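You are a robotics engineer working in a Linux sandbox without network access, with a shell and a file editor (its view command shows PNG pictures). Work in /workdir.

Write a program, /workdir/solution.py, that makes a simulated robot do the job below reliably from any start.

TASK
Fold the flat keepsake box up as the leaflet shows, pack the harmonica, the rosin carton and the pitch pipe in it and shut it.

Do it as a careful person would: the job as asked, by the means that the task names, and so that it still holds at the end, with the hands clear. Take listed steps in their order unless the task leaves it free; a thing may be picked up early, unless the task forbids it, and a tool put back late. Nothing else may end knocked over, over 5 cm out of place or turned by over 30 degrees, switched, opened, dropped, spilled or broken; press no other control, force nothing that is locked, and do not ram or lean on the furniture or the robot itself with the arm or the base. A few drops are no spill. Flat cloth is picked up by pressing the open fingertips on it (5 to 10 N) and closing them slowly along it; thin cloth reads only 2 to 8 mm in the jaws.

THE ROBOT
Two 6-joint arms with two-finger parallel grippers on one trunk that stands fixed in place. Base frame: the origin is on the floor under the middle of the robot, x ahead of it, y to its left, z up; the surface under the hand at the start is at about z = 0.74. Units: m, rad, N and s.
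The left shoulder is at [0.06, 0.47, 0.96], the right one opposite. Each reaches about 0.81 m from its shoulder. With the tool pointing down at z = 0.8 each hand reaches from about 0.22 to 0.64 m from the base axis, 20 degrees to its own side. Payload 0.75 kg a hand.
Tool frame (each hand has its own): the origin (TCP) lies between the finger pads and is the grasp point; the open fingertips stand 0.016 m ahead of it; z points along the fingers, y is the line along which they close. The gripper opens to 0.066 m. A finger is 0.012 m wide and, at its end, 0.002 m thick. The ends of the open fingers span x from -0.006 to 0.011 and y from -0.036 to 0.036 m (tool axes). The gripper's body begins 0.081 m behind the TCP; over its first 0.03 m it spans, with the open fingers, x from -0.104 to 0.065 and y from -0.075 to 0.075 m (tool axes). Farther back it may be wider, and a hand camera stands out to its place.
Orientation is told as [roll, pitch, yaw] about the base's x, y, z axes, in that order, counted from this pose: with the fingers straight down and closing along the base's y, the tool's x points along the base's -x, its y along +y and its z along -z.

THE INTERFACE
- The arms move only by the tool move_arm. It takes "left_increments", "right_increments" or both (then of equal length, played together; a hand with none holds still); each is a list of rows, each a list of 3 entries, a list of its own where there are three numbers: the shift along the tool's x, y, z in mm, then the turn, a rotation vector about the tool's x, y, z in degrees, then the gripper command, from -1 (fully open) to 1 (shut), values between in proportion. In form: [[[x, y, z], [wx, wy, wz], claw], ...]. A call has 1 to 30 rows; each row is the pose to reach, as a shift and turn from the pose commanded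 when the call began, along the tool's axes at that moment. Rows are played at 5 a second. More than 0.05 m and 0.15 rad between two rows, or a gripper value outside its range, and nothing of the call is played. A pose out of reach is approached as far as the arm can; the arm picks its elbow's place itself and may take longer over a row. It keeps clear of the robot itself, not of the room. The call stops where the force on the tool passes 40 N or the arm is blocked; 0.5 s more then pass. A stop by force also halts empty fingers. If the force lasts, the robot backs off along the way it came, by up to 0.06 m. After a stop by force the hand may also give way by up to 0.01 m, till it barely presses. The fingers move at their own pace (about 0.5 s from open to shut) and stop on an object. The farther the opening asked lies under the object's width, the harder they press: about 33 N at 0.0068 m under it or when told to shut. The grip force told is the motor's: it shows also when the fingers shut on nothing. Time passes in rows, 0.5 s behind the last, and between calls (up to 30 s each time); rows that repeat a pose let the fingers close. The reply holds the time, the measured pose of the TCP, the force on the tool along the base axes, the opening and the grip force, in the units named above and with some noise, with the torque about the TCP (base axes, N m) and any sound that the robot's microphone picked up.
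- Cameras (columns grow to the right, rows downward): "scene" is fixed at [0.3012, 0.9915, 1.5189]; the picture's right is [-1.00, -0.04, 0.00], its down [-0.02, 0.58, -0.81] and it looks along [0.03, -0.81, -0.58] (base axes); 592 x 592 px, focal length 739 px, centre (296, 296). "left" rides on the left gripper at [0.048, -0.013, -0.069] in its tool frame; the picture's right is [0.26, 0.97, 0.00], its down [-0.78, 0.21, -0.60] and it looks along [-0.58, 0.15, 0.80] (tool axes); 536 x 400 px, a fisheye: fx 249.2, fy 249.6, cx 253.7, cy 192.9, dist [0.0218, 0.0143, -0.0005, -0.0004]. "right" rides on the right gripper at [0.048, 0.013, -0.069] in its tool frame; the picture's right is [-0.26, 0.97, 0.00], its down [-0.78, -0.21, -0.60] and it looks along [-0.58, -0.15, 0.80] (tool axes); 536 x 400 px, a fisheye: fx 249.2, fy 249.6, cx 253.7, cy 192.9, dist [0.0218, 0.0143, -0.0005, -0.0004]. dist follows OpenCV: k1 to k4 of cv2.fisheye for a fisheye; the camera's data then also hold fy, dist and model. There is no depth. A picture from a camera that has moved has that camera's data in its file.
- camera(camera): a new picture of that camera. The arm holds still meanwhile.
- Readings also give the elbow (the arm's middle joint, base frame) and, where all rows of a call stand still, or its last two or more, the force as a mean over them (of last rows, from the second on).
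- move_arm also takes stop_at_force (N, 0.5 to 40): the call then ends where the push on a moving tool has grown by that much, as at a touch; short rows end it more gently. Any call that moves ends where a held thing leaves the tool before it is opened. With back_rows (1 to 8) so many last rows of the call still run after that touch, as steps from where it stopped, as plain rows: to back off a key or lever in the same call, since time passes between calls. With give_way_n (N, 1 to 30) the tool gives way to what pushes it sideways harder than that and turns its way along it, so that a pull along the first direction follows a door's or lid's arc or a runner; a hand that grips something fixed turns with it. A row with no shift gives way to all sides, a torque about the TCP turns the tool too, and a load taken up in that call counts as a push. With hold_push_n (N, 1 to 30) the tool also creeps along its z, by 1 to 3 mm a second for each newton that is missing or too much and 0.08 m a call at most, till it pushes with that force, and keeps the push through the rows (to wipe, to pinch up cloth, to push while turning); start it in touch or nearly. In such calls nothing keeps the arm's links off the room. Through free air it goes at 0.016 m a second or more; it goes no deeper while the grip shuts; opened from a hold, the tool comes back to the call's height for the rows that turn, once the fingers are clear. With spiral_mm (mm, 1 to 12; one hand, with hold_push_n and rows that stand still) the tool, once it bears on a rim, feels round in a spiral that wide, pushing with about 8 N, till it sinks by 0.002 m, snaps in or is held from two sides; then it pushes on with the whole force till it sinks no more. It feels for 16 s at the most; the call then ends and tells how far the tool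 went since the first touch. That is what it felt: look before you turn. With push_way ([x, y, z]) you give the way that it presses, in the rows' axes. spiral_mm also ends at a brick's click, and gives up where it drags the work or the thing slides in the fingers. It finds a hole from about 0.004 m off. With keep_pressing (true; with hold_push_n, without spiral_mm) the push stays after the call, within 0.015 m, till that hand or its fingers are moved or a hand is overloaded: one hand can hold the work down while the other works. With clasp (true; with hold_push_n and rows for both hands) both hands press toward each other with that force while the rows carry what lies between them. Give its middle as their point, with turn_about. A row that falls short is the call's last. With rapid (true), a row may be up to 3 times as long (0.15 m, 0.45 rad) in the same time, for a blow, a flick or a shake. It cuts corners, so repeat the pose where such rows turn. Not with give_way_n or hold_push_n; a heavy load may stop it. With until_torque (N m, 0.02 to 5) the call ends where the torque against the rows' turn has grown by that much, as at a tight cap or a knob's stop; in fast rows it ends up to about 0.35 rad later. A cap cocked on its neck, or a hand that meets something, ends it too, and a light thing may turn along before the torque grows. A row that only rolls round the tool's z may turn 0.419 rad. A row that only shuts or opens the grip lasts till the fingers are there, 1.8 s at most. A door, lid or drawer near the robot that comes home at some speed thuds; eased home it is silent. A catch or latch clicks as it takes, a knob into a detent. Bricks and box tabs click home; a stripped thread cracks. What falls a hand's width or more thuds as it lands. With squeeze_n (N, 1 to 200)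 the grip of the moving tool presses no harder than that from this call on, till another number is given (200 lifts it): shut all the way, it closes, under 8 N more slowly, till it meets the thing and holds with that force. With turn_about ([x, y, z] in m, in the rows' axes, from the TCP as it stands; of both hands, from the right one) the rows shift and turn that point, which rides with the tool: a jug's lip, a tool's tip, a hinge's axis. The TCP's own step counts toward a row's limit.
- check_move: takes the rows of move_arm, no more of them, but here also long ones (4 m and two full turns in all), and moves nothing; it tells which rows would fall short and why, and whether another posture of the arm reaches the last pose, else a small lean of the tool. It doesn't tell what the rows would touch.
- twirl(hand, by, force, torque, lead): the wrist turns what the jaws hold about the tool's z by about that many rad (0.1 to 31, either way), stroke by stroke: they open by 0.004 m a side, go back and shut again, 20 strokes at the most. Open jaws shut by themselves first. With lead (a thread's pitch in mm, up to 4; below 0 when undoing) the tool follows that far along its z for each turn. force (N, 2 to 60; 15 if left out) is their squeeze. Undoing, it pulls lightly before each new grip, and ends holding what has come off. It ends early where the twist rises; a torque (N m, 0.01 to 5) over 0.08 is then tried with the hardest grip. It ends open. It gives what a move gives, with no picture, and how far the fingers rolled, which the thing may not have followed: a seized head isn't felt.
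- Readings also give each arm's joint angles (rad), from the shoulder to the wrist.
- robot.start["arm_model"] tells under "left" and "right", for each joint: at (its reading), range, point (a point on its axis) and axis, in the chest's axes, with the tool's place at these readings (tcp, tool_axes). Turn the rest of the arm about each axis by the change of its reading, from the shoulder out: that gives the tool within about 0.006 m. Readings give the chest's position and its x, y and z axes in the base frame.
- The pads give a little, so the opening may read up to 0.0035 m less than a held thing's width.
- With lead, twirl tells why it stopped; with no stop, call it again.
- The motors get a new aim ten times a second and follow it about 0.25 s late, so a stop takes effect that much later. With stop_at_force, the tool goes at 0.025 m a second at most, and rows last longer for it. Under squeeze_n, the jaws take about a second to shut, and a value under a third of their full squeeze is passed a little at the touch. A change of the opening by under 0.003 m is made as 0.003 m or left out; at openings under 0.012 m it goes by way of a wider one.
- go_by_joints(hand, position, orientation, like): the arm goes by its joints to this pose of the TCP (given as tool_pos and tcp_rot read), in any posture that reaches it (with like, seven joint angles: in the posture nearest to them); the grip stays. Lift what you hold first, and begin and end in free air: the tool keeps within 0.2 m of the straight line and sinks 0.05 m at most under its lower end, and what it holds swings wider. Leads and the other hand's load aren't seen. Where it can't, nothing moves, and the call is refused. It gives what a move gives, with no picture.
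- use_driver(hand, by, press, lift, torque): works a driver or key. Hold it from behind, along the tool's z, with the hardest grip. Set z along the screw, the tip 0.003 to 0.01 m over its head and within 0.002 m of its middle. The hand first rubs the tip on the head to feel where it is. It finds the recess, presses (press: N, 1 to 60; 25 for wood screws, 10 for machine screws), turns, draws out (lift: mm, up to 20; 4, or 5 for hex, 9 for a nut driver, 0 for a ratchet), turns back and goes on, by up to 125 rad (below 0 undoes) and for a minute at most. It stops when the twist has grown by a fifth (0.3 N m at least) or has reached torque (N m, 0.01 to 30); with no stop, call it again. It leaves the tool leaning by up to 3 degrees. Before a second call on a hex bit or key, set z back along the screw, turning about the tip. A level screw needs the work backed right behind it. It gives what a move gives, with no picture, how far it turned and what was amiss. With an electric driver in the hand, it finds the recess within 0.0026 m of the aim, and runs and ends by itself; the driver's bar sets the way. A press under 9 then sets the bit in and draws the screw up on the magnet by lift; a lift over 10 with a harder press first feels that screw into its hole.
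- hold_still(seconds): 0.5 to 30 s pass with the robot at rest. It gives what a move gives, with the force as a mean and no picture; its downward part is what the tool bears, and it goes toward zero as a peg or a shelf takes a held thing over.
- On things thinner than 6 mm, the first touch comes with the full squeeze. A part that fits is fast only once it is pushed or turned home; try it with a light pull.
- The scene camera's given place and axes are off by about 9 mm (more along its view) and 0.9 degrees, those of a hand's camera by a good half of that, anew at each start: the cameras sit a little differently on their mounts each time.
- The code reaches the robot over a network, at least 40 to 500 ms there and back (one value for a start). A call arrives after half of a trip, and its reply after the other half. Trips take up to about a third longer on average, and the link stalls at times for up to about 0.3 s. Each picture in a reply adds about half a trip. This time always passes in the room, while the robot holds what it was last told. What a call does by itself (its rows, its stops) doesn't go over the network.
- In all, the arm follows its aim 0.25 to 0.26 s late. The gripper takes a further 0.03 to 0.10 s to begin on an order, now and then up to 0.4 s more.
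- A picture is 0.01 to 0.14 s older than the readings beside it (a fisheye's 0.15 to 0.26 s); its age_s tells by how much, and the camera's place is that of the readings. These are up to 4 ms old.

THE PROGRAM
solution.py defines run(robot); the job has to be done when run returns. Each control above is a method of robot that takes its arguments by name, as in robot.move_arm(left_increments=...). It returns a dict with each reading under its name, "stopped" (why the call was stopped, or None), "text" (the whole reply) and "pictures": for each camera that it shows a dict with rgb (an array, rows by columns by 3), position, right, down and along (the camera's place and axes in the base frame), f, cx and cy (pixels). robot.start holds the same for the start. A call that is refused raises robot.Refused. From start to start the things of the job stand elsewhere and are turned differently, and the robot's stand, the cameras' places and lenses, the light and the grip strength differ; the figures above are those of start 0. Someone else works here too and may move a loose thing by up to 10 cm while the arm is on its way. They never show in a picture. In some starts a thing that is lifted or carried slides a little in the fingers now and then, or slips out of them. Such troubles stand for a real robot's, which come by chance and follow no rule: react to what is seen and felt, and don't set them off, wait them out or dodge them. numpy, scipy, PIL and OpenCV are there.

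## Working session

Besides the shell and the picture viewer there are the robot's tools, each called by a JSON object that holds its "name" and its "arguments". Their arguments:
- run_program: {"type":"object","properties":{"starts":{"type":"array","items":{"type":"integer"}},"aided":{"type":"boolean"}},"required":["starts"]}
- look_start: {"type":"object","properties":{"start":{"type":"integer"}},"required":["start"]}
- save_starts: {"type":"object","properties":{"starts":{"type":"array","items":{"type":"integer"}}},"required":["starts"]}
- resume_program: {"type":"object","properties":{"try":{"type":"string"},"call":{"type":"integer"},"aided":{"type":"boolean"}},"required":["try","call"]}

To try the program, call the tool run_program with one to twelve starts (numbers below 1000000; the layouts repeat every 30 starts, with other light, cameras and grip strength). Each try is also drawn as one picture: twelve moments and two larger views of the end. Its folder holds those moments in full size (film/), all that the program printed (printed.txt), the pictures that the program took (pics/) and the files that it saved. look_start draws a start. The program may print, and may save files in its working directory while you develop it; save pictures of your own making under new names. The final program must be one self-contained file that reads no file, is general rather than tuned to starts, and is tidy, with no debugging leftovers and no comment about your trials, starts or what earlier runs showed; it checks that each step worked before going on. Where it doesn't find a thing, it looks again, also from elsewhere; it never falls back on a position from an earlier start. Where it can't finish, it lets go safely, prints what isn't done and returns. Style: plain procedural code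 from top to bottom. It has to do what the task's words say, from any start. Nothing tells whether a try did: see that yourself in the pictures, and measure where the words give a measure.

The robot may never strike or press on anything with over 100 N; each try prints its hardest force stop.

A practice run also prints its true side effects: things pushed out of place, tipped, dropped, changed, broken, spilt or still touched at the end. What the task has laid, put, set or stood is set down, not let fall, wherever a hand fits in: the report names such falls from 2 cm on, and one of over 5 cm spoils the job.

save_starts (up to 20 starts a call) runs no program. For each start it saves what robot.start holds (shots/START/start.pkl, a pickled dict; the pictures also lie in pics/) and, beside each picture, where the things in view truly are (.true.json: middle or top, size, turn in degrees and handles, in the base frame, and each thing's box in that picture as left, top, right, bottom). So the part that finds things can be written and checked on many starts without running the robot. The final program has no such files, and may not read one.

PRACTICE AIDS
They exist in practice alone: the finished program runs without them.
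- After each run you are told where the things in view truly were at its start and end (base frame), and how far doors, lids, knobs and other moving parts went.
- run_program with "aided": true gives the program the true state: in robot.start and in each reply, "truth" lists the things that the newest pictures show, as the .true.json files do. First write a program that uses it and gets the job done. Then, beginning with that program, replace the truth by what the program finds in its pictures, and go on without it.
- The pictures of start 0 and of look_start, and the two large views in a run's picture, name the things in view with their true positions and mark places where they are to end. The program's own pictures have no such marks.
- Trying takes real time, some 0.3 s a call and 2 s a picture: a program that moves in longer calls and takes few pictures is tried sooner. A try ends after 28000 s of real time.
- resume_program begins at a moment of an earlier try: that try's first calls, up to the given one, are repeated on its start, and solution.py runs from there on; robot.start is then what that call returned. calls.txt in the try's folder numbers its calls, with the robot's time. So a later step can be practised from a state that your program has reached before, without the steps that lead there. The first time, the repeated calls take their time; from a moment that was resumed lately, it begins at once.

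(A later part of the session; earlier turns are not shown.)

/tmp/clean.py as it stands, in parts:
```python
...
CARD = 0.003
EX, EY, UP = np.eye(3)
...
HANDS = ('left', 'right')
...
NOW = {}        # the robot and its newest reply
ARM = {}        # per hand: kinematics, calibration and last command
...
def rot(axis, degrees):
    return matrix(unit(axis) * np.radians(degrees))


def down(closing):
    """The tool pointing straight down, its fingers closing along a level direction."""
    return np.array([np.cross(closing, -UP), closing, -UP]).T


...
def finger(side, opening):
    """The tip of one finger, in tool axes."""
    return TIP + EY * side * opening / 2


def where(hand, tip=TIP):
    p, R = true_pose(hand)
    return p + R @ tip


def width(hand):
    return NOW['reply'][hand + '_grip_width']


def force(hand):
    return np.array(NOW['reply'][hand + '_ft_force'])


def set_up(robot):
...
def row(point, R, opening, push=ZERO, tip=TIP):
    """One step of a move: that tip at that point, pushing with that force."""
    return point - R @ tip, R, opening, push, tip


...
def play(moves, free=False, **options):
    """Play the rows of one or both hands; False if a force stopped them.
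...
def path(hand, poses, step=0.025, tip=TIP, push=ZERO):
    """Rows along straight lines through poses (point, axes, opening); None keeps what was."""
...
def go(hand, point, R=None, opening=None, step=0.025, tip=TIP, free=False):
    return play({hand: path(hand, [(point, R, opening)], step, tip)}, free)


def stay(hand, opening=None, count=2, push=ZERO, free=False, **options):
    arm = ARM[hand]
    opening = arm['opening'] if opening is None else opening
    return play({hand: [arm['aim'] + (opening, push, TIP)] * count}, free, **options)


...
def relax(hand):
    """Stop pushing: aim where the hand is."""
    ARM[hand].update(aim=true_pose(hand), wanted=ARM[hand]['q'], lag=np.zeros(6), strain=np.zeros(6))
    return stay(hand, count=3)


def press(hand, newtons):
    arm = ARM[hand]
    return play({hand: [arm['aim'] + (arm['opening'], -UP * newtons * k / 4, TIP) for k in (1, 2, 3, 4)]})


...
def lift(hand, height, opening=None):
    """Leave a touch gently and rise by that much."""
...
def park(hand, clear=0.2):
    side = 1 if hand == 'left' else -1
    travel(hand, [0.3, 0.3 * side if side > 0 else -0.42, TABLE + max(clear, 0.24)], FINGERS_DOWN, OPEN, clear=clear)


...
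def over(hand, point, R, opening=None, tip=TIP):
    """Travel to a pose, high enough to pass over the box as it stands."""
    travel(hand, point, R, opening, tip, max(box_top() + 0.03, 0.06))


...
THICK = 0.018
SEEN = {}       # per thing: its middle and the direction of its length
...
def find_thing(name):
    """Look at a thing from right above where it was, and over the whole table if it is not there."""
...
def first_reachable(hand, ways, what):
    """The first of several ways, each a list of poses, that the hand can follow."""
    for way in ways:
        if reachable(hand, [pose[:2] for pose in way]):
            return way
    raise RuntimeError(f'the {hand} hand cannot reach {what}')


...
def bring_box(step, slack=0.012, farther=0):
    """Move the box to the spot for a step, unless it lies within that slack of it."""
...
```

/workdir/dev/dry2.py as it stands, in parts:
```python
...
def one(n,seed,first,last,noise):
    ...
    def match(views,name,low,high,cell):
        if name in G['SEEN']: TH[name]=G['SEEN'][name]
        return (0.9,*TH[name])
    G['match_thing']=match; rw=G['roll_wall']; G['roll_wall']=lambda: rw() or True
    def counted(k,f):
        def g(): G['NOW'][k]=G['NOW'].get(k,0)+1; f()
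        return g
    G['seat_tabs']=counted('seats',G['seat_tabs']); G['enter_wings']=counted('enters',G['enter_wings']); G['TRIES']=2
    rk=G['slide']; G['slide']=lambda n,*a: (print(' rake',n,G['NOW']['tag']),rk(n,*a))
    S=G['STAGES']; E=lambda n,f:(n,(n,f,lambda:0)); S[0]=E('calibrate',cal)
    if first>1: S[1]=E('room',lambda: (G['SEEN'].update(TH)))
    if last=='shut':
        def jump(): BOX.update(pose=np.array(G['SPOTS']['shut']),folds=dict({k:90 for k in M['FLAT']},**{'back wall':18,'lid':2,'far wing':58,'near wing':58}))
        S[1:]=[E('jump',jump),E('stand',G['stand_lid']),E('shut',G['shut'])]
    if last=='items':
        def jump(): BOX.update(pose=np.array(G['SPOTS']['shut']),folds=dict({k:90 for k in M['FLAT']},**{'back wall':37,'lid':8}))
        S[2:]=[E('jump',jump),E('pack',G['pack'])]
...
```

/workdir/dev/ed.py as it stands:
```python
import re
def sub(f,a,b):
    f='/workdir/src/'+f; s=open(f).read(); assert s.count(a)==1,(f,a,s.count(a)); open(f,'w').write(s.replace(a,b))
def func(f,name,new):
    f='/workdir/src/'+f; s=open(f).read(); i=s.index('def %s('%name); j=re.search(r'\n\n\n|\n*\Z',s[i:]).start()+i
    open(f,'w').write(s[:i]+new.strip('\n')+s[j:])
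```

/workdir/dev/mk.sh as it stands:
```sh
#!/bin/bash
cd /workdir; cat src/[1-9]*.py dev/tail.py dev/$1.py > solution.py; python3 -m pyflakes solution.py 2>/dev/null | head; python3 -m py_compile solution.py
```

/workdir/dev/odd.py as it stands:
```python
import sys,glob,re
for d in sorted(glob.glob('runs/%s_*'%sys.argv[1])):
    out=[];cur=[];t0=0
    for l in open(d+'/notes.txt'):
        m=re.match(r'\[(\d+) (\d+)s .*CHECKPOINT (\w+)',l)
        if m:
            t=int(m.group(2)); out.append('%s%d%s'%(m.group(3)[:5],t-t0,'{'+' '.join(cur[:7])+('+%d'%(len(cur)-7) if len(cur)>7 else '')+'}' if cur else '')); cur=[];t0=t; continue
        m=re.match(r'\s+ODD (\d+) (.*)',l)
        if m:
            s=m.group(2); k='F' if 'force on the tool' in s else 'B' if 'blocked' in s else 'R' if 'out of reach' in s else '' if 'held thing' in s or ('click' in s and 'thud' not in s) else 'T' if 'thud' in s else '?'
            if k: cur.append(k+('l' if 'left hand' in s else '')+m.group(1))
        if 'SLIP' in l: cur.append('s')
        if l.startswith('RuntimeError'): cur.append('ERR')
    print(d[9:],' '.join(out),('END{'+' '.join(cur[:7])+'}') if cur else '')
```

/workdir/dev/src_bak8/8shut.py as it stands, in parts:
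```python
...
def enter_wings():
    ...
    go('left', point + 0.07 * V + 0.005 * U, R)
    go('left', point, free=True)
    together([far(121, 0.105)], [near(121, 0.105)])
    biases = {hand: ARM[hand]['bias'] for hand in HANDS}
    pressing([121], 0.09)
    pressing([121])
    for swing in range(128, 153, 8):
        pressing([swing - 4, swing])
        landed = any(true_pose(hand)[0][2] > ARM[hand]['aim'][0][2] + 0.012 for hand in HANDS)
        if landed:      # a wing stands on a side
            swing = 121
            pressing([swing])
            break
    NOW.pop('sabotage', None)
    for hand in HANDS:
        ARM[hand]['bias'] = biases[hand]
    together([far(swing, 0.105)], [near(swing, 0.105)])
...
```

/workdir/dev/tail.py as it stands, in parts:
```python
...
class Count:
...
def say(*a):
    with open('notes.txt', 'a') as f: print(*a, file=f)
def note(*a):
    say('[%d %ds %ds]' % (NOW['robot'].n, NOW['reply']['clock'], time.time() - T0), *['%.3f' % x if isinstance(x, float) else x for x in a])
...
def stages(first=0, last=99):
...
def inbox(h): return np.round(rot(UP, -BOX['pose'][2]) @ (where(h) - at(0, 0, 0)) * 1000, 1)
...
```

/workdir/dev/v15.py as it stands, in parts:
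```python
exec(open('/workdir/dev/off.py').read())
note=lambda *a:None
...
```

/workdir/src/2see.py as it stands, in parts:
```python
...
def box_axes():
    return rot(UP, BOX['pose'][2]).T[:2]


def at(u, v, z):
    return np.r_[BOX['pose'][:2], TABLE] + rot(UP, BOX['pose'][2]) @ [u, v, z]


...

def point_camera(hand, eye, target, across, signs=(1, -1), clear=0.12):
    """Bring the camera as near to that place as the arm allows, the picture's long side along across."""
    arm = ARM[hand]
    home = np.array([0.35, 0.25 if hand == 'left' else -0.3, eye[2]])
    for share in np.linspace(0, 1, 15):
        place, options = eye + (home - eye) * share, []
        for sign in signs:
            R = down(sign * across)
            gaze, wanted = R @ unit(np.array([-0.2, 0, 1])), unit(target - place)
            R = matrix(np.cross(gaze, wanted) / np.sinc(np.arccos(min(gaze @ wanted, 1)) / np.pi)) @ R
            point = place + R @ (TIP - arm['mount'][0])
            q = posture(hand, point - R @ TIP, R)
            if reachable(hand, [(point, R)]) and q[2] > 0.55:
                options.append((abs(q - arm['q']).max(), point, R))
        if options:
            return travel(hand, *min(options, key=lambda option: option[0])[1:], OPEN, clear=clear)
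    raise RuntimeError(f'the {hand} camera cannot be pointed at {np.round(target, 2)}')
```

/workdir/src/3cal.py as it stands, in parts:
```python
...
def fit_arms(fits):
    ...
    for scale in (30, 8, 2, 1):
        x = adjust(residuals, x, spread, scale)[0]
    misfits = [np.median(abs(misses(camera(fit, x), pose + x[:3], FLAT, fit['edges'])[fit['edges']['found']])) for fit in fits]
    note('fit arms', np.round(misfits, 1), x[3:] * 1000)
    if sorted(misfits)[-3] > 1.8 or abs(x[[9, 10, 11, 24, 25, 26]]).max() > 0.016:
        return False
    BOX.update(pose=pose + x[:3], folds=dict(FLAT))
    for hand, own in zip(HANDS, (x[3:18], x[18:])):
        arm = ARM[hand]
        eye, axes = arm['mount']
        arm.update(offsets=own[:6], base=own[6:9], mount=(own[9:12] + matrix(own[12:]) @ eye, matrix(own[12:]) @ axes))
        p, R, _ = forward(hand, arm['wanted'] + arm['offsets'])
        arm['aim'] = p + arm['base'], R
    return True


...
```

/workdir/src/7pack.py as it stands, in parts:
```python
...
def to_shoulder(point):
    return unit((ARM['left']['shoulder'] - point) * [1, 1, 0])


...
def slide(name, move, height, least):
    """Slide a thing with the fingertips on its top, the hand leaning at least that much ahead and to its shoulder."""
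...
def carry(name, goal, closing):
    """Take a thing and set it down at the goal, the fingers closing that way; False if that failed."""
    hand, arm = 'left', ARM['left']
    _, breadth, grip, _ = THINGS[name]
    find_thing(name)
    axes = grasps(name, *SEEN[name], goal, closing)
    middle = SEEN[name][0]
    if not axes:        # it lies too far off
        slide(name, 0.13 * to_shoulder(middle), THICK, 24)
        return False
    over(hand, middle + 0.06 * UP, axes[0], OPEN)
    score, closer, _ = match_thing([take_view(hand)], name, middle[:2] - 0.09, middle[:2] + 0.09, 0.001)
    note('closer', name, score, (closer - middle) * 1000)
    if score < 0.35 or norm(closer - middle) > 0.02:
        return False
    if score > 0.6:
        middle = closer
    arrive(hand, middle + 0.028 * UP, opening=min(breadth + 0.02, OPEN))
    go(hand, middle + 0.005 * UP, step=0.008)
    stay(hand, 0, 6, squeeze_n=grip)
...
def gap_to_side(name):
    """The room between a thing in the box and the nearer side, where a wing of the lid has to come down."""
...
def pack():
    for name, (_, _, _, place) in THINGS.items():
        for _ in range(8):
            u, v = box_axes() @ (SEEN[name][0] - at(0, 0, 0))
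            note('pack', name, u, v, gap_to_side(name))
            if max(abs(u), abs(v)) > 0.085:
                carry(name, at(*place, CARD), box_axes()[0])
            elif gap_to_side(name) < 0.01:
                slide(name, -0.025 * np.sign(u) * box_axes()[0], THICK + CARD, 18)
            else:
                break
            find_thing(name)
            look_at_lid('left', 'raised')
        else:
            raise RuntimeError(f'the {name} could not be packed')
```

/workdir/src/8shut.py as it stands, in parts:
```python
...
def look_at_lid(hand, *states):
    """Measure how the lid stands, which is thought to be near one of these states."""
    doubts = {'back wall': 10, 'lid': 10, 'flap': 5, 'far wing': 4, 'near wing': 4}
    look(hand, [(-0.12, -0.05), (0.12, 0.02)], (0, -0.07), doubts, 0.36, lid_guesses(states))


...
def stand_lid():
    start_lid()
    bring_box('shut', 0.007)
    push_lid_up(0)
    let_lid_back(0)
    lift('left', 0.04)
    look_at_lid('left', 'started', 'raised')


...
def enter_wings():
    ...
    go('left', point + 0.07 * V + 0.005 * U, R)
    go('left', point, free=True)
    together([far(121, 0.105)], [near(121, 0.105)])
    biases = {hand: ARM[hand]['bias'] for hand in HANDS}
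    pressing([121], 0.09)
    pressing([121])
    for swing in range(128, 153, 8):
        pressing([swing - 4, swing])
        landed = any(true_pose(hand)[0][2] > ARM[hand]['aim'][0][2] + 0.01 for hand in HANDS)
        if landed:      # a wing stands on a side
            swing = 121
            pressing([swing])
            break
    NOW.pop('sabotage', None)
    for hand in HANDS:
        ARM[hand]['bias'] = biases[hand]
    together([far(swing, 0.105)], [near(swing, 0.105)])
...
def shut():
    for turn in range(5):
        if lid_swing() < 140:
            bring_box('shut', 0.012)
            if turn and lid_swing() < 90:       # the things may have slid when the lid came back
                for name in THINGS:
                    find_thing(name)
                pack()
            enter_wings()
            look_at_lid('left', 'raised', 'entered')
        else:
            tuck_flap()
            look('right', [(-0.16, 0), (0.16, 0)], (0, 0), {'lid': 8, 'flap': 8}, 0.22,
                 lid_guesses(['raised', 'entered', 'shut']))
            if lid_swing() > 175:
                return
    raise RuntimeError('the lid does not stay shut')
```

```bash
cd /workdir; for r in runs/082_*; do echo $r $(grep -E "   pin " $r/notes.txt | sed -E 's/.*\] \[ *([^]]*)\]$/(\1)/' | tr -s ' ' | tr '\n' ' '); done; for s in 99 100 101 103; do echo == $s; sed -n '/SABOTAGE/,$p' runs/082_start$s/notes.txt | grep -E "drawn|gap|pack |MOVE.*slide|home" | cut -c1-130; done
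```

```text
runs/082_start100 (0.6 88.4 60.2) (0.8 87.2 60.2) (-0.4 88.2 59.9)
runs/082_start101 (0. 89.7 57.7) (0.2 89.8 57.9) (0.3 88.9 57.7)
runs/082_start103 (0.8 89.9 58.3) (1.2 89.1 58.1) (0.5 88.2 58.1)
runs/082_start105 (0.9 91.3 57.5) (1.1 90.5 57.5)
runs/082_start107 (0.5 89.3 58.4) (0.8 90.1 58.3)
runs/082_start112 (0.7 89.6 58.4) (1. 90.5 58.6)
runs/082_start90 (1.8 87.9 59.1) (1.4 89. 59.3)
runs/082_start95 (1.3 89. 58.3) (0.2 89.4 58.5)
runs/082_start96 (-0.2 89.8 57. ) (0.2 89.9 57.3)
runs/082_start97 (2.1 87.9 59.5) (-0.7 90.1 59.3)
runs/082_start98 (0.8 88.4 58.3) (0.2 90.9 58.3)
runs/082_start99 (2.1 92.2 56.8) (-0.6 90.3 56.9) (-1.9 89.7 56.8)
== 99
   MOVE 1105 [-40 -13   0] -3 _run_module_as_main>_run_code>slide
[1105 2156s 2416s] drawn rosin carton [2.9 7.1 9.7] [ 6.088  3.584 -0.366]
[1115 2175s 2434s] gap rosin carton 0.049
[1121 2190s 2446s] drawn pitch pipe [  7.4 -13.8  -3. ] [-15.85    4.12  -13.966]
[1134 2213s 2465s] gap pitch pipe 0.001
[1338 2623s 2887s]    home back wall=91 lid=89 flap=91 far wing=88 near wing=89 [ 0.354 -0.04  14.   ] [0.345 0.001 0.796] [-1.1 -
== 100
   MOVE 1344 [-41  -9   0] -1 _run_module_as_main>_run_code>slide
[1344 2320s 2581s] drawn rosin carton [ 8.8 -8.9  7.7] [4.827 5.259 4.108]
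[1354 2338s 2595s] gap rosin carton 0.043
[1360 2351s 2606s] drawn pitch pipe [ 0.   0.3 -0.2] [-12.265   4.068 -10.636]
[1373 2372s 2624s] gap pitch pipe 0.002
[1560 2701s 2979s]    home back wall=91 lid=90 flap=90 far wing=88 near wing=88 [ 0.358 -0.042 16.   ] [0.35  0.001 0.794] [-0.4 -
== 101
   MOVE 1117 [20  9  0] -2 _run_module_as_main>_run_code>slide
[1117 2023s 2163s] drawn harmonica [-15.6  15.6   6. ] [8.646 3.787 2.64 ]
[1129 2053s 2185s] gap harmonica 0.011
[1285 2365s 2537s]    home back wall=88 lid=89 flap=91 far wing=88 near wing=88 [ 0.365 -0.046 14.   ] [ 0.348 -0.002  0.794] [ 0.
== 103
   MOVE 1268 [-38 -11   0] -3 _run_module_as_main>_run_code>slide
[1268 2518s 2708s] drawn rosin carton [ 10.6 -16.3   9.9] [9.085 5.368 1.271]
[1278 2538s 2728s] gap rosin carton 0.048
   MOVE 1284 [-7 -2  0] 1 _run_module_as_main>_run_code>slide
[1284 2553s 2740s] drawn pitch pipe [  9.1 -17.9  -2.3] [-13.894   3.43  -14.604]
[1297 2577s 2761s] gap pitch pipe 0.001
[1457 2918s 3102s]    home back wall=91 lid=89 flap=91 far wing=88 near wing=88 [ 0.372 -0.042 14.   ] [0.357 0.004 0.796] [0.6 0.
```

```bash
cd /workdir; for s in 107 99 100; do echo == $s; sed -n '/SABOTAGE/,$p' runs/082_start$s/notes.txt | grep "ODD" | sed -E 's/out of reach, approached as far as the arm can: row [0-9]+//; s/the arm would//' | awk '{k=$3 $NF; if (k!=p) print; p=k}' | cut -c1-260 | head -8; done; grep -h "out of reach" runs/08[12]_*/notes.txt | grep -v "point_camera\|let_go\|park" | sed -E 's/[0-9]+(\.[0-9]+)?/N/g; s/\[\[.*\]\]//' | cut -c1-200 | sort | uniq -c
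```

```text
== 107
   ODD 1143 ['left hand  (row 25:  meet the other arm; short by 0.017 m and 0.157 rad)'] [[-8.2, 21.6, -5.9], [-5.4, -8.9, -2.2]] point_camera>travel
   ODD 1158 ['left hand  (row 4:  meet the other arm; short by 0.023 m and 0.0 rad)'] [[-4.2, 9.0, -4.6], [-2.7, -3.8, -0.6]] let_go>lift
   ODD 1173 ['right hand  (row 6:  meet the other arm; short by 0.012 m and 0.0 rad)'] [[-2.7, 6.2, 13.0], [-12.2, -20.1, -24.5]] let_go>lift
   ODD 1174 ['right hand  (row 2:  meet the other arm; short by 0.011 m and 0.087 rad)'] [[-4.3, 11.7, 9.4], [-10.0, -16.0, -21.8]] park>travel
   ODD 1187 ['left hand  (row 9:  meet the other arm; short by 0.002 m and 0.105 rad)'] [[8.0, -0.1, 14.5], [2.9, -10.2, -10.7]] point_camera>travel
   ODD 1200 ['left hand  (row 1:  meet the other arm; short by 0.007 m and 0.017 rad)'] [[-4.2, 16.2, 4.4], [3.1, -8.6, -9.7]] relax>stay
   ODD 1203 ['left hand  (row 3:  meet the other arm; short by 0.004 m and 0.017 rad)'] [[-2.6, 14.5, 6.0], [3.3, -9.6, -8.9]] let_go>lift
   ODD 1218 ['right hand  (row 5:  meet the other arm; short by 0.011 m and 0.0 rad)'] [[-1.3, 11.0, 13.3], [-13.6, -23.4, -25.2]] let_go>lift
== 99
   ODD 1226 ['left hand  (row 25:  meet the other arm; short by 0.015 m and 0.157 rad)'] [[-6.8, 19.7, -3.1], [-5.7, -7.6, -2.7]] point_camera>travel
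   ODD 1241 ['left hand  (row 4:  meet the other arm; short by 0.027 m and 0.017 rad)'] [[-9.1, 21.6, -13.3], [-4.9, -3.2, 1.7]] let_go>lift
   ODD 1256 ['right hand  (row 5:  meet the other arm; short by 0.016 m and 0.0 rad)'] [[3.0, 3.4, 7.4], [-13.8, -20.6, -17.4]] let_go>lift
   ODD 1258 ['right hand  (row 2:  meet the other arm; short by 0.009 m and 0.052 rad)'] [[0.5, 6.4, 12.9], [-10.1, -11.5, -18.4]] park>travel
   ODD 1259 ['stopped in row 8 (right hand): the force on the tool passed its limit at 40 N (the readings are from after the stop) (hand on the other arm); the commanded pose is now th'] [[10.4, -15.8, 9.0], [-8.1, -12.3, -7.4]] park>travel
   ODD 1260 ['left hand  (row 1:  meet the other arm; short by 0.004 m and 0.0 rad)'] [[7.9, -14.2, 1.0], [-5.2, -6.2, -2.6]] point_camera>travel
   ODD 1273 ['left hand  (row 1:  meet the other arm; short by 0.005 m and 0.017 rad)'] [[7.1, -7.5, 1.6], [1.5, -6.0, 1.8]] relax>stay
   ODD 1276 ['left hand  (row 3:  meet the other arm; short by 0.003 m and 0.017 rad)'] [[6.5, -7.5, 0.5], [1.8, -4.5, 2.1]] let_go>lift
== 100
   ODD 1447 ['left hand  (row 28:  meet the other arm; short by 0.016 m and 0.0 rad)'] [[6.8, -3.2, 23.3], [-2.9, -8.0, -13.1]] point_camera>travel
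   ODD 1465 ['left hand  (row 4:  meet the other arm; short by 0.005 m and 0.0 rad)'] [[-8.4, 12.8, -1.9], [2.5, 2.2, -4.7]] let_go>lift
   ODD 1481 ['stopped in row 4 (right hand): the force on the tool passed its limit at 40 N (the readings are from after the stop) (hand on the other arm); the commanded pose is now th'] [[-1.1, -0.1, -0.5], [-6.8, -11.6, -5.6]] park>travel
   ODD 1482 ['left hand  (row 2:  meet the other arm; short by 0.005 m and 0.105 rad)'] [[-7.9, 10.3, -4.6], [-2.6, -5.2, -0.7]] point_camera>travel
   ODD 1497 ['left hand  (row 3:  meet the other arm; short by 0.005 m and 0.0 rad)'] [[3.0, -5.8, 1.8], [-0.6, -2.2, 0.0]] let_go>lift
   ODD 1499 ['the right wrist leant on something, up to 16 N'] [[11.6, -22.9, -13.7], [-2.7, 1.1, 8.7]] let_go>lift
   ODD 1500 ['the right wrist leant on something, up to 14 N', 'stopped in row 2 (left hand): the force on the tool passed its limit at 40 N (the readings are from after the stop) (hand on the other arm); the commanded pose is now the'] [[-11.3, 18.4, -11.1], 
      2    ODD N ['left hand out of reach, approached as far as the arm can: row N (row N: the arm would meet the other arm; short by N m and N rad)']  relax>stay
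```

```bash
cd /workdir; cp dev/src_bak8/7pack.py /tmp/7old.py; cat > /tmp/e.py <<'EOF'
import sys; sys.path.insert(0,'/workdir/dev')
from ed import *
func('7pack.py','slide','''
def rest_on(name, ways):
    """Come down on a thing's top by the first way in reach, and press lightly on it with the shut fingertips."""
    hand = 'left'
    top, R = first_reachable(hand, [[(way[0][0] + 0.015 * UP, way[0][1])] + way for way in ways], f'the {name}')[1]
    over(hand, top + 0.015 * UP, R, 0)
    stay(hand, free=True)
    go(hand, top, step=0.004)
    press(hand, 9)
    return R


def draw_nearer(name):
    """Slide a thing that lies too far off toward the shoulder."""
    hand, (middle, along) = 'left', SEEN[name]
    toward = to_shoulder(middle)
    sideways, top = np.cross(UP, toward), middle + THICK * UP - 0.003 * toward
    R = rest_on(name, [[(top + distance * toward, rot(sideways, lean) @ down(sign * sideways)) for distance in (0, 0.13)]
                       for lean in range(24, 49, 6) for sign in (-1, 1)])
    play({hand: path(hand, [(top + 0.13 * toward, R, 0)], 0.008, push=3 * toward - 9 * UP)})
    note('drawn', name, force(hand))
    lift(hand, 0.05)
    SEEN[name] = [middle + 0.11 * toward, along]


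def draw_off_side(name, u):
    """Slide a thing off a side of the box with one fingertip, while the other finger holds that side back."""
    hand, U = 'left', box_axes()[0]
    inward, top = -np.sign(u) * U, SEEN[name][0] + (THICK + CARD) * UP
    R = rest_on(name, [[(top + distance * inward, rot(np.cross(UP, inward), 8) @ rot(U, -lean) @ down(sign * U))
                        for distance in (0, 0.025)] for lean in (16, 24, 32) for sign in (-1, 1)])
    side = np.sign(R[:, 1] @ inward)
    play({hand: [row(top + distance * inward, R, opening, 3 * inward - 9 * UP, finger(side, opening))
                 for distance, opening in np.linspace((0, 0), (0.025, 0.11 - abs(u)), 14)]})
    note('drawn', name, force(hand), inbox(hand), width(hand))
    relax(hand)
    stay(hand, max(width(hand) - 0.008, 0), 2)
    lift(hand, 0.06)
''')
sub('7pack.py',"""    middle = SEEN[name][0]
    if not axes:        # it lies too far off
        slide(name, 0.13 * to_shoulder(middle), THICK, 24)
        return False
""","""    if not axes:
        draw_nearer(name)
        return False
    middle = SEEN[name][0]
""")
sub('7pack.py',"slide(name, -0.025 * np.sign(u) * box_axes()[0], THICK + CARD, 18)","draw_off_side(name, u)")
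sub('2see.py' if 'def point_camera' in open('/workdir/src/2see.py').read() else '3cal.py','''    arm = ARM[hand]
    home = np.array(''','''    arm, other = ARM[hand], HANDS[hand == 'left']
    if where(other)[1] * (1 if other == 'left' else -1) < 0.25:
        park(other, max(clear, 0.2))
    home = np.array(''')
EOF
python3 /tmp/e.py; cat > dev/x9.py <<'EOF'
def run(robot):
    robot = Count(robot); set_up(robot)
    kind = int(robot.start['left_tool_pos'][0] * 1e4) % 5
    stages(0, 11) if kind < 2 else stages()
    if kind < 2 and NOW['tag'] == 'pack':
        say('SABOTAGE', kind); NOW['until'] = 1e9
        for name, u0, v, u1 in ([('rosin carton', 0.006, -0.045, -0.056), ('pitch pipe', 0.013, 0.025, -0.036)], [('harmonica', 0.008, -0.008, 0.063)])[kind]:
            U = box_axes()[0]; R = rot(U, -22) @ down(U)
            over('left', at(u0, v, 0.04), R, 0); stay('left', free=True); go('left', at(u0, v, 0.01), step=0.008); go('left', at(u1, v, 0.01), step=0.006); go('left', at((u0 + u1) / 2, v, 0.015)); lift('left', 0.06)
            find_thing(name); look_at_lid('left', 'raised'); note('gap', name, gap_to_side(name))
        NOW['sabotage'] = 0.1; stages(11)
EOF
dev/mk.sh x9; sed -i "s/rk=G\['slide'\]; G\['slide'\]=/rk=G['draw_nearer']; G['draw_nearer']=/" dev/dry2.py; PRE="
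SEEN.update({n:[np.array([0.36,-0.03,0.74]),EY] for n in THINGS})
_d=draw_off_side
def draw_off_side(n,u): _d(n,u); SEEN[n][0]=SEEN[n][0]-np.sign(u)*0.025*box_axes()[0]
_p=pack
def pack():
    for n,(u,v) in {'harmonica':(0.075,0.02),'rosin carton':(-0.072,-0.06),'pitch pipe':(-0.062,0.06)}.items(): SEEN[n]=[at(u,v,0),box_axes()[1]]
    _p()
    for n,(u,v) in {'harmonica':(-0.075,-0.03),'rosin carton':(0.072,-0.06),'pitch pipe':(0.062,0.06)}.items(): SEEN[n]=[at(u,v,0),box_axes()[1]]
    _p()
_f=first_reachable
def first_reachable(h,w,what):
    r=_f(h,w,what)
    if len(r)==3 and h=='left': print('  lean',round(np.degrees(np.arccos(-r[0][1][2,2]))),what)
    return r
" python3 dev/dry2.py shut 1 | grep -v "File\|rake" | cut -c1-300; (python3 dev/dry2.py all 7 22 > /tmp/o1 & python3 dev/dry2.py all 24 9 > /tmp/o2; wait); cat /tmp/o1 /tmp/o2 | grep -v File | cut -c1-300
```

```text
  lean 18 the harmonica
  lean 18 the rosin carton
  lean 18 the pitch pipe
  lean 18 the harmonica
  lean 25 the rosin carton
  lean 18 the pitch pipe
DONE 
1 1 212 moves 499 s {}
 rake harmonica pack
 rake rosin carton pack
DONE 
7 7 1073 moves 1914 s {}
 rake harmonica pack
Trouble in shutting the lid: the right hand cannot reach [ 0.267 -0.037  0.863].
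Trouble in shutting the lid: the right hand cannot reach [ 0.267 -0.037  0.863].
Trouble in shutting the lid: the right hand cannot reach [ 0.267 -0.037  0.863].
GAVE UP shut
22 22 1008 moves 1764 s {}
 rake harmonica room
DONE 
24 24 962 moves 1691 s {}
DONE 
9 9 1027 moves 1798 s {}
```

```bash
cd /workdir; python3 dev/odd.py 082 | cut -c1-200; for r in runs/082_*; do grep -E "MOVE" $r/notes.txt | grep -v "enter_wings\|tuck_flap\|slide" | awk -v r=$r '{gsub(/\[|\]/," "); if ($3*$3+$4*$4>225 || $6*$6>49) print r,$0}' | cut -c1-140; done; grep -h "leant" runs/08[12]_*/notes.txt | grep -v "let_go\|point_camera" | cut -c1-200; for s in 90 95 96 97 98 105 112; do grep "   both" runs/082_start$s/notes.txt | sed -n '4,7p' | sed -E 's/.*far wing=([0-9]+) near wing=([0-9]+).*\] \[ *\S+ +\S+ +(\S+) *\] \[ *\S+ +\S+ +(\S+) *\]/\1,\2 (\3 \4)/' | tr '\n' ' '; echo; done
```

```text
start100 calib112 room35 far416{s F302} near282{F387} ears199 front210{s} flap190{s F802} nwing267{F883 s s s F968 s} fwing189{s F1091} stand173 pack229 shut426{Rl1447 Rl1450 Rl1451 Rl1452 Rl1453 Rl14
start101 calib119 room38 far275 near273{s F390} ears206 front179 flap161 nwing131{s} fwing160{s} stand187 pack275 shut389{Rl1204 Rl1205 Rl1208 Rl1209 Rl1210 Rl1211 Rl1212+11} 
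start103 calib138 room76 far401{s F221 F253 F294 F323} near244{s} ears223 front191 flap221{s} nwing323{s s s s s F913} fwing267{s s F1032} stand203 pack210 shut451{Rl1370 Rl1371 Rl1372 Rl1373 Rl1374 R
start105 calib114 room73 far390{Fl136 s F296} near227 ears205 front376{s s s s} flap158{s} nwing290{s s s s} fwing157{s} stand187 pack184 shut123 
start107 calib143 room36 far334 near265 ears226 front205 flap216{s s} nwing132{s} fwing185{s} stand213 pack198 END{Rl1143 Rl1144 Rl1145 Rl1146 Rl1147 Rl1148 Rl1149}
start112 calib125 room61 far380{s} near236{s F417 F451} ears219 front230{F566} flap168{F703 F760} nwing95{F785 s} fwing165{s F882 s} stand188 pack237 shut128 
start90 calib114 room58 far439{F179 F203 F231 s F378} near267{s F512} ears197 front177 flap188{s} nwing360{s s s s s s s} fwing187{s} stand182 pack178 shut122 
start95 calib156 room37 far402{s} near277{F326 F419} ears239 front211 flap192{s s} nwing174{s} fwing194{s} stand211 pack214 shut146 
start96 calib127 room33 far418{s F223} near334{F360 F389 F419 F484} ears215 front181 flap196{s F783} nwing103 fwing168{s} stand190 pack180 shut130 
start97 calib120 room32 far353{s} near230{F369 F431 F432} ears206 front175 flap194{F660 s} nwing97{F767} fwing160{s} stand182 pack237 shut128 
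start98 calib127 room34 far293{s} near292{F295 F323 F386} ears208 front179 flap207{s} nwing96{F753} fwing208{s F872} stand196 pack187 shut131 
start99 calib130 room33 far296{s} near245 ears218 front238{F506 s} flap177{F644} nwing190{s F751 s} fwing205{s F867 s F895} stand197 pack206 shut517{Rl1226 Rl1227 Rl1228 Rl1229 Rl1230 Rl1231 Rl1232+40
runs/082_start97    MOVE 120  -31   3   0  8 withdraw>park>travel
   ODD 1500 ['the right wrist leant on something, up to 14 N', 'stopped in row 2 (left hand): the force on the tool passed its limit at 40 N (the readings are from after the stop) (hand on the other a
119,112 (-2.846 1.33) 114,114 (-5.343 2.852) 112,114 (-3.459 6.703) 110,115 (-5.449 7.048) 
120,115 (-0.863 0.565) 115,115 (-4.984 1.258) 113,116 (-1.734 5.465) 111,116 (-5.333 4.304) 
120,111 (-1.737 0.041) 114,112 (-3.403 1.717) 112,112 (-1.1 4.702) 110,112 (-3.296 4.364) 
120,110 (0.825 0.285) 114,112 (-0.78 1.82) 112,112 (-1.308 4.306) 110,113 (-4.462 3.673) 
117,113 (-1.816 2.047) 113,114 (-2.41 4.558) 111,115 (-6.709 5.531) 110,115 (-8.044 7.452) 
120,115 (-6.122 -0.315) 115,116 (-7.238 1.412) 114,116 (-6.507 4.423) 112,116 (-7.286 6.349) 
118,111 (-0.197 2.267) 113,112 (-2.369 3.467) 111,112 (-2.359 6.325) 109,112 (-5.568 4.706) 
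```

```bash
cd /workdir; grep File /tmp/o1 | head -1 | tr -s ' ' | sed 's/File "[^"]*", //g' | cut -c1-400; PRE="
SEEN.update({n:[np.array([0.36,-0.03,0.74]),EY] for n in THINGS})
_b=bring_box
def bring_box(step,*a):
    _b(step,*a)
    if step=='shut' and NOW['tag']=='shut':
        k=NOW.setdefault('k',np.random.default_rng().uniform(-1,1,2)); BOX['pose']=SPOTS['shut']+np.r_[0.0118*np.cos(k[0]*np.pi),0.0118*np.sin(k[0]*np.pi),3.5*np.sign(k[1])]
_a=attempt
def attempt(*s):
    r=_a(*s)
    if not r: print('  at',(BOX['pose']-SPOTS['shut'])*[1000,1000,1])
    return r
"; export PRE; (python3 dev/dry2.py shut $(seq 0 2 38) > /tmp/o1 & python3 dev/dry2.py shut $(seq 40 2 78) > /tmp/o2; wait); cat /tmp/o1 /tmp/o2 | grep -c DONE; cat /tmp/o1 /tmp/o2 | grep -B2 "  at" | sed 's/File "[^"]*", //g' | tr -s ' ' | grep -v "^--" | cut -c1-200
```

```text
 line 1782, in shut line 58, in g line 1742, in enter_wings line 1702, in together line 281, in play line 216, in commands
31
Trouble in shut: the right hand cannot reach [ 0.272 -0.043 0.863].
 line 1782, in shut line 58, in g line 1742, in enter_wings line 1702, in together line 281, in play line 216, in commands
 at [ -5.215 -10.585 -3.5 ]
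Trouble in shut: the right hand cannot reach [ 0.273 -0.043 0.863].
 line 1782, in shut line 58, in g line 1742, in enter_wings line 1702, in together line 281, in play line 216, in commands
 at [ -4.284 -10.995 -3.5 ]
Trouble in shut: the right hand cannot reach [ 0.266 -0.036 0.863].
 line 1782, in shut line 58, in g line 1742, in enter_wings line 1702, in together line 281, in play line 216, in commands
 at [-11.24 -3.593 -3.5 ]
Trouble in shut: the right hand cannot reach [ 0.267 -0.026 0.863].
 line 1782, in shut line 58, in g line 1742, in enter_wings line 1702, in together line 281, in play line 216, in commands
 at [-10.293 5.77 -3.5 ]
Trouble in shut: the right hand cannot reach [ 0.275 -0.021 0.863].
 line 1782, in shut line 58, in g line 1742, in enter_wings line 1702, in together line 281, in play line 216, in commands
 at [-2.936 11.429 -3.5 ]
Trouble in shut: the right hand cannot reach [ 0.272 -0.043 0.863].
 line 1782, in shut line 58, in g line 1742, in enter_wings line 1702, in together line 281, in play line 216, in commands
 at [ -5.169 -10.608 -3.5 ]
Trouble in shut: the right hand cannot reach [ 0.273 -0.043 0.863].
 line 1782, in shut line 58, in g line 1742, in enter_wings line 1702, in together line 281, in play line 216, in commands
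 at [ -4.689 -10.828 -3.5 ]
Trouble in shut: the right hand cannot reach [ 0.267 -0.027 0.863].
 line 1782, in shut line 58, in g line 1742, in enter_wings line 1702, in together line 281, in play line 216, in commands
 at [-10.526 5.333 -3.5 ]
Trouble in shut: the right hand cannot reach [ 0.268 -0.039 0.863].
 line 1782, in shut line 58, in g line 1742, in enter_wings line 1702, in together line 281, in play line 216, in commands
 at [-9.228 -7.355 -3.5 ]
```

```bash
cd /workdir; export PRE="
SEEN.update({n:[np.array([0.36,-0.03,0.74]),EY] for n in THINGS})
import os
def scan():
    import copy
    BOX.update(folds=dict({k:90 for k in FLAT},**lid_guesses(['raised'])[0])); r=NOW['robot']
    for yaw in eval(os.environ['YAWS']):
        line=''
        for dx,dy in ((0,0),(-10,0),(10,0),(0,-10),(0,10),(-7,-7),(7,7),(-7,7),(7,-7)):
            BOX.update(pose=np.array([0.363+dx/1000,-0.037+dy/1000,yaw]),folds=dict({k:90 for k in FLAT},**lid_guesses(['raised'])[0]))
            try: enter_wings(); tuck_flap(); line+=' .'
            except RuntimeError as e:
                line+=' '+str(e)[4]+traceback.extract_tb(e.__traceback__)[1].name[0]; let_go()
        print(yaw,line,flush=True)
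stages=scan
"; (YAWS="(11,13,15,17)" python3 dev/dry2.py shut 0 > /tmp/o1 & YAWS="(19,21,23,25)" python3 dev/dry2.py shut 0 > /tmp/o2; wait); cat /tmp/o1 /tmp/o2 | cut -c1-250
```

```text
11  rg rg lg lg rg rg lg rg lg
13  rg rg . rg rg rg . rg .
15  . . . . . . . . .
17  . . . . . . . . .
0 0 1387 moves 2605 s {':enter_wings left reach': 0.603, ':enter_wings>together right trunk': 0.152, ':enter_wings>park right trunk': 0.157}
19  . . . . . . . . .
21  . . . . . . . . .
23  . . . . . . . . .
25  . . . . . . . . .
0 0 1608 moves 2983 s {}
```

```bash
cd /workdir; cat > /tmp/e.py <<'EOF'
import sys; sys.path.insert(0,'/workdir/dev')
from ed import *
sub('8shut.py',"bring_box('shut', 0.012)","bring_box('shut', 0.007)")
sub('8shut.py',"ARM[hand]['aim'][0][2] + 0.01 for","ARM[hand]['aim'][0][2] + 0.012 for")
EOF
python3 /tmp/e.py; dev/mk.sh x9; cp -r src dev/src_bak10; for r in runs/08[12]_*; do sed -n '1,/CHECKPOINT pack/p' $r/notes.txt | grep " look " | tail -1 | sed -E 's/.*look [0-9.]+ \[([^]]*)\].*/\1/' | awk '{printf "(%.0f %.1f) ", sqrt(($1-0.363)^2+($2+0.037)^2)*1000, $3-17}'; done; echo; python3 - <<'EOF'
import pickle
for s in (21,23,24,26,28,29,0,2,6,9,11,16):
    pass
EOF
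```

```text
(0 -0.3) (2 -0.3) (3 -0.5) (2 -0.6) (2 -0.9) (11 7.0) (3 -0.6) (2 -0.6) (3 0.1) (1 -0.0) (6 -0.8) (2 -0.1) (2 0.1) (4 0.0) (3 0.2) (1 -0.7) (6 -0.9) (2 0.0) (2 -0.8) (3 -0.7) (4 -0.9) (2 -0.3) (3 -0.4) (0 -0.6) 
```

{"name": "run_program", "arguments": {"starts": [111,113,114,116,118,119,122,126,129,131,136,139], "aided": true}}

```text
start 111: the program ran to its end; ended at 2647 s after 1211 calls; force stops 6, the hardest at 45 N; side effects: none; picture: runs/083_start111/film.png
truly, at the start (base frame, m): flat keepsake box middle [0.378, -0.195, 0.741], turned 167.0 degrees; harmonica middle [0.524, 0.074, 0.749], turned -80.0 degrees; flat keepsake box inside top [0.377, -0.196, 0.743], turned 167.0 degrees; rosin carton middle [0.402, 0.077, 0.749], turned 16.0 degrees; pitch pipe middle [0.302, 0.169, 0.748], turned -115.0 degrees; flat keepsake box right side middle [0.263, -0.169, 0.741], turned to 0.0 degrees (shut 90.0, open 0.0); flat keepsake box right front ear middle [0.291, -0.049, 0.741], turned to -0.0 degrees (shut 90.0, open 0.0); flat keepsake box right back ear middle [0.237, -0.288, 0.741], turned to 0.0 degrees (shut 90.0, open 0.0); flat keepsake box front wall middle [0.405, -0.076, 0.741], turned to -0.0 degrees (shut 90.0, open 0.0); flat keepsake box back wall middle [0.351, -0.314, 0.741], turned to -0.0 degrees (shut 90.0, open 0.0); flat keepsake box inner wall middle [0.417, -0.02, 0.741], turned to 0.0 degrees (shut 90.0, open 0.0); flat keepsake box wall top middle [0.411, -0.047, 0.741], turned to -0.0 degrees (shut 90.0, open 0.0); flat keepsake box left side middle [0.492, -0.221, 0.741], turned to 0.0 degrees (shut 90.0, open 0.0); flat keepsake box left front ear middle [0.519, -0.101, 0.741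], turned to -0.0 degrees (shut 90.0, open 0.0); flat keepsake box left back ear middle [0.465, -0.339, 0.741], turned to 0.0 degrees (shut 90.0, open 0.0); flat keepsake box right lid wing middle [0.22, -0.408, 0.741], turned to 0.0 degrees (shut 90.0, open 0.0)
truly, at the end (base frame, m): flat keepsake box middle [0.361, -0.036, 0.741], turned -168.0 degrees; flat keepsake box inside top [0.361, -0.038, 0.743], turned -168.0 degrees; flat keepsake box wall top middle [0.341, 0.055, 0.792], turned to 92.2 degrees (shut 90.0, open 0.0); flat keepsake box front wall middle [0.34, 0.058, 0.767], turned to 89.4 degrees (shut 90.0, open 0.0); flat keepsake box inner wall middle [0.341, 0.051, 0.767], turned to 87.0 degrees (shut 90.0, open 0.0); flat keepsake box lid flap middle [0.342, 0.048, 0.768], turned to 89.7 degrees (shut 90.0, open 0.0); flat keepsake box right back ear middle [0.318, -0.137, 0.767], turned to 97.1 degrees (shut 90.0, open 0.0); flat keepsake box back wall middle [0.382, -0.13, 0.767], turned to 90.6 degrees (shut 90.0, open 0.0); flat keepsake box lid middle [0.362, -0.04, 0.791], turned to 90.6 degrees (shut 90.0, open 0.0); flat keepsake box left lid wing middle [0.447, -0.018, 0.77], turned to 87.9 degrees (shut 90.0, open 0.0); flat keepsake box left side middle [0.45, -0.016, 0.767], turned to 89.5 degrees (shut 90.0, open 0.0); flat keepsake box right lid wing middle [0.276, -0.056, 0.77], turned to 87.9 degrees (shut 90.0, open 0.0); flat keepsake box right side middle [0.271, -0.056, 0.767], turned to 89.5 degrees (shut 90.0, open 0.0); box leaflet middle [0.691, -0.328, 0.873], turned -91.0 degrees
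truly, parts that move: flat keepsake box right side turns from 90 (shut) to 0 (open) degrees: 0 at the start, 0 to 150.7 on the way, 89.5 at the end; flat keepsake box right front ear turns from 90 (shut) to 0 (open) degrees: -0 at the start, -41.5 to 103.9 on the way, 89.6 at the end; flat keepsake box right back ear turns from 90 (shut) to 0 (open) degrees: 0 at the start, -41.5 to 172 on the way, 97.1 at the end; flat keepsake box front wall turns from 90 (shut) to 0 (open) degrees: -0 at the start, -1.3 to 90.7 on the way, 89.4 at the end; flat keepsake box back wall turns from 90 (shut) to 0 (open) degrees: -0 at the start, -1.1 to 90.7 on the way, 90.6 at the end; flat keepsake box inner wall turns from 90 (shut) to 0 (open) degrees: 0 at the start, 0 to 123.4 on the way, 87 at the end; flat keepsake box wall top turns from 90 (shut) to 0 (open) degrees: -0 at the start, -0.1 to 93.3 on the way, 92.2 at the end; flat keepsake box left side turns from 90 (shut) to 0 (open) degrees: 0 at the start, 0 to 161 on the way, 89.5 at the end
DONE back wall=91 lid=91 flap=90 far wing=88 near wing=88 [ 0.361 -0.036 12.   ]

start 113: the program ran to its end; ended at 2910 s after 1344 calls; force stops 9, the hardest at 43 N; side effects: none; picture: runs/083_start113/film.png
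truly, at the start (base frame, m): flat keepsake box middle [0.43, -0.183, 0.741], turned -171.0 degrees; harmonica middle [0.451, 0.116, 0.749], turned 175.0 degrees; flat keepsake box inside top [0.431, -0.185, 0.743], turned -171.0 degrees; rosin carton middle [0.441, 0.191, 0.749], turned 66.0 degrees; pitch pipe middle [0.319, 0.179, 0.748], turned -51.0 degrees; flat keepsake box right side middle [0.314, -0.201, 0.741], turned to 0.0 degrees (shut 90.0, open 0.0); flat keepsake box front wall middle [0.412, -0.063, 0.741], turned to -0.0 degrees (shut 90.0, open 0.0); flat keepsake box right front ear middle [0.296, -0.08, 0.741], turned to -0.0 degrees (shut 90.0, open 0.0); flat keepsake box back wall middle [0.449, -0.304, 0.741], turned to -0.0 degrees (shut 90.0, open 0.0); flat keepsake box right back ear middle [0.333, -0.321, 0.741], turned to 0.0 degrees (shut 90.0, open 0.0); flat keepsake box wall top middle [0.408, -0.034, 0.741], turned to -0.0 degrees (shut 90.0, open 0.0); flat keepsake box left side middle [0.546, -0.166, 0.741], turned to 0.0 degrees (shut 90.0, open 0.0); flat keepsake box inner wall middle [0.404, -0.006, 0.741], turned to 0.0 degrees (shut 90.0, open 0.0); flat keepsake box left front ear middle [0.528, -0.045, 0.741], turned to -0.0 degrees (shut 90.0, open 0.0); flat keepsake box left back ear middle [0.564, -0.286, 0.741], turned to 0.0 degrees (shut 90.0, open 0.0); flat keepsake box lid middle [0.466, -0.42, 0.741], turned to 0.0 degrees (shut 90.0, open 0.0)
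truly, at the end (base frame, m): flat keepsake box middle [0.364, -0.032, 0.741], turned -167.0 degrees; flat keepsake box inside top [0.364, -0.034, 0.743], turned -167.0 degrees; flat keepsake box wall top middle [0.343, 0.059, 0.792], turned to 90.9 degrees (shut 90.0, open 0.0); flat keepsake box front wall middle [0.342, 0.062, 0.767], turned to 89.4 degrees (shut 90.0, open 0.0); flat keepsake box inner wall middle [0.344, 0.055, 0.767], turned to 88.3 degrees (shut 90.0, open 0.0); flat keepsake box lid flap middle [0.345, 0.052, 0.769], turned to 90.3 degrees (shut 90.0, open 0.0); flat keepsake box right back ear middle [0.321, -0.131, 0.767], turned to 102.6 degrees (shut 90.0, open 0.0); flat keepsake box back wall middle [0.386, -0.126, 0.767], turned to 90.7 degrees (shut 90.0, open 0.0); flat keepsake box lid middle [0.365, -0.036, 0.791], turned to 90.1 degrees (shut 90.0, open 0.0); flat keepsake box left lid wing middle [0.45, -0.013, 0.771], turned to 87.9 degrees (shut 90.0, open 0.0); flat keepsake box left side middle [0.454, -0.011, 0.767], turned to 89.3 degrees (shut 90.0, open 0.0); flat keepsake box right lid wing middle [0.279, -0.053, 0.771], turned to 87.9 degrees (shut 90.0, open 0.0); flat keepsake box right side middle [0.275, -0.053, 0.767], turned to 89.4 degrees (shut 90.0, open 0.0)
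truly, parts that move: flat keepsake box right side turns from 90 (shut) to 0 (open) degrees: 0 at the start, 0 to 157.6 on the way, 89.4 at the end; flat keepsake box front wall turns from 90 (shut) to 0 (open) degrees: -0 at the start, -2.3 to 90.6 on the way, 89.4 at the end; flat keepsake box right front ear turns from 90 (shut) to 0 (open) degrees: -0 at the start, -68.2 to 104.5 on the way, 89.6 at the end; flat keepsake box back wall turns from 90 (shut) to 0 (open) degrees: -0 at the start, -1.3 to 90.7 on the way, 90.7 at the end; flat keepsake box right back ear turns from 90 (shut) to 0 (open) degrees: 0 at the start, -68.2 to 172 on the way, 102.6 at the end; flat keepsake box wall top turns from 90 (shut) to 0 (open) degrees: -0 at the start, -0.2 to 92.4 on the way, 90.9 at the end; flat keepsake box left side turns from 90 (shut) to 0 (open) degrees: 0 at the start, 0 to 158 on the way, 89.3 at the end; flat keepsake box inner wall turns from 90 (shut) to 0 (open) degrees: 0 at the start, 0 to 123.1 on the way, 88.3 at the end
DONE back wall=91 lid=90 flap=90 far wing=88 near wing=88 [ 0.364 -0.032 13.   ]

start 114: the program ran to its end; ended at 2704 s after 1425 calls; force stops 5, the hardest at 40 N; side effects: none; picture: runs/083_start114/film.png
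truly, at the start (base frame, m): flat keepsake box middle [0.403, -0.26, 0.741], turned 149.0 degrees; harmonica middle [0.514, 0.024, 0.749], turned 46.0 degrees; flat keepsake box inside top [0.403, -0.261, 0.743], turned 149.0 degrees; rosin carton middle [0.311, -0.008, 0.749], turned -177.0 degrees; pitch pipe middle [0.417, 0.154, 0.748], turned -145.0 degrees; flat keepsake box back wall middle [0.341, -0.365, 0.741], turned to -0.0 degrees (shut 90.0, open 0.0); flat keepsake box right side middle [0.303, -0.2, 0.741], turned to 0.0 degrees (shut 90.0, open 0.0); flat keepsake box left side middle [0.504, -0.32, 0.741], turned to 0.0 degrees (shut 90.0, open 0.0); flat keepsake box front wall middle [0.466, -0.155, 0.741], turned to -0.0 degrees (shut 90.0, open 0.0); flat keepsake box right back ear middle [0.241, -0.304, 0.741], turned to 0.0 degrees (shut 90.0, open 0.0); flat keepsake box right front ear middle [0.366, -0.095, 0.741], turned to -0.0 degrees (shut 90.0, open 0.0); flat keepsake box left back ear middle [0.442, -0.424, 0.741], turned to 0.0 degrees (shut 90.0, open 0.0); flat keepsake box wall top middle [0.481, -0.13, 0.741], turned to -0.0 degrees (shut 90.0, open 0.0); flat keepsake box left front ear middle [0.567, -0.214, 0.741], turned to -0.0 degrees (shut 90.0, open 0.0); flat keepsake box inner wall middle [0.495, -0.106, 0.741], turned to -0.0 degrees (shut 90.0, open 0.0); flat keepsake box lid middle [0.281, -0.465, 0.741], turned to 0.0 degrees (shut 90.0, open 0.0)
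truly, at the end (base frame, m): flat keepsake box middle [0.364, -0.049, 0.741], turned -166.0 degrees; flat keepsake box inside top [0.364, -0.05, 0.743], turned -166.0 degrees; flat keepsake box wall top middle [0.341, 0.042, 0.793], turned to 89.0 degrees (shut 90.0, open 0.0); flat keepsake box front wall middle [0.34, 0.045, 0.767], turned to 89.4 degrees (shut 90.0, open 0.0); flat keepsake box lid flap middle [0.343, 0.035, 0.771], turned to 90.9 degrees (shut 90.0, open 0.0); flat keepsake box inner wall middle [0.342, 0.038, 0.768], turned to 90.2 degrees (shut 90.0, open 0.0); flat keepsake box right back ear middle [0.324, -0.152, 0.767], turned to 95.8 degrees (shut 90.0, open 0.0); flat keepsake box back wall middle [0.387, -0.142, 0.767], turned to 90.7 degrees (shut 90.0, open 0.0); flat keepsake box lid middle [0.365, -0.053, 0.792], turned to 89.4 degrees (shut 90.0, open 0.0); flat keepsake box left lid wing middle [0.449, -0.028, 0.772], turned to 87.8 degrees (shut 90.0, open 0.0); flat keepsake box left side middle [0.453, -0.026, 0.767], turned to 89.2 degrees (shut 90.0, open 0.0); flat keepsake box right lid wing middle [0.279, -0.071, 0.772], turned to 87.8 degrees (shut 90.0, open 0.0); flat keepsake box right side middle [0.275, -0.071, 0.767], turned to 89.2 degrees (shut 90.0, open 0.0)
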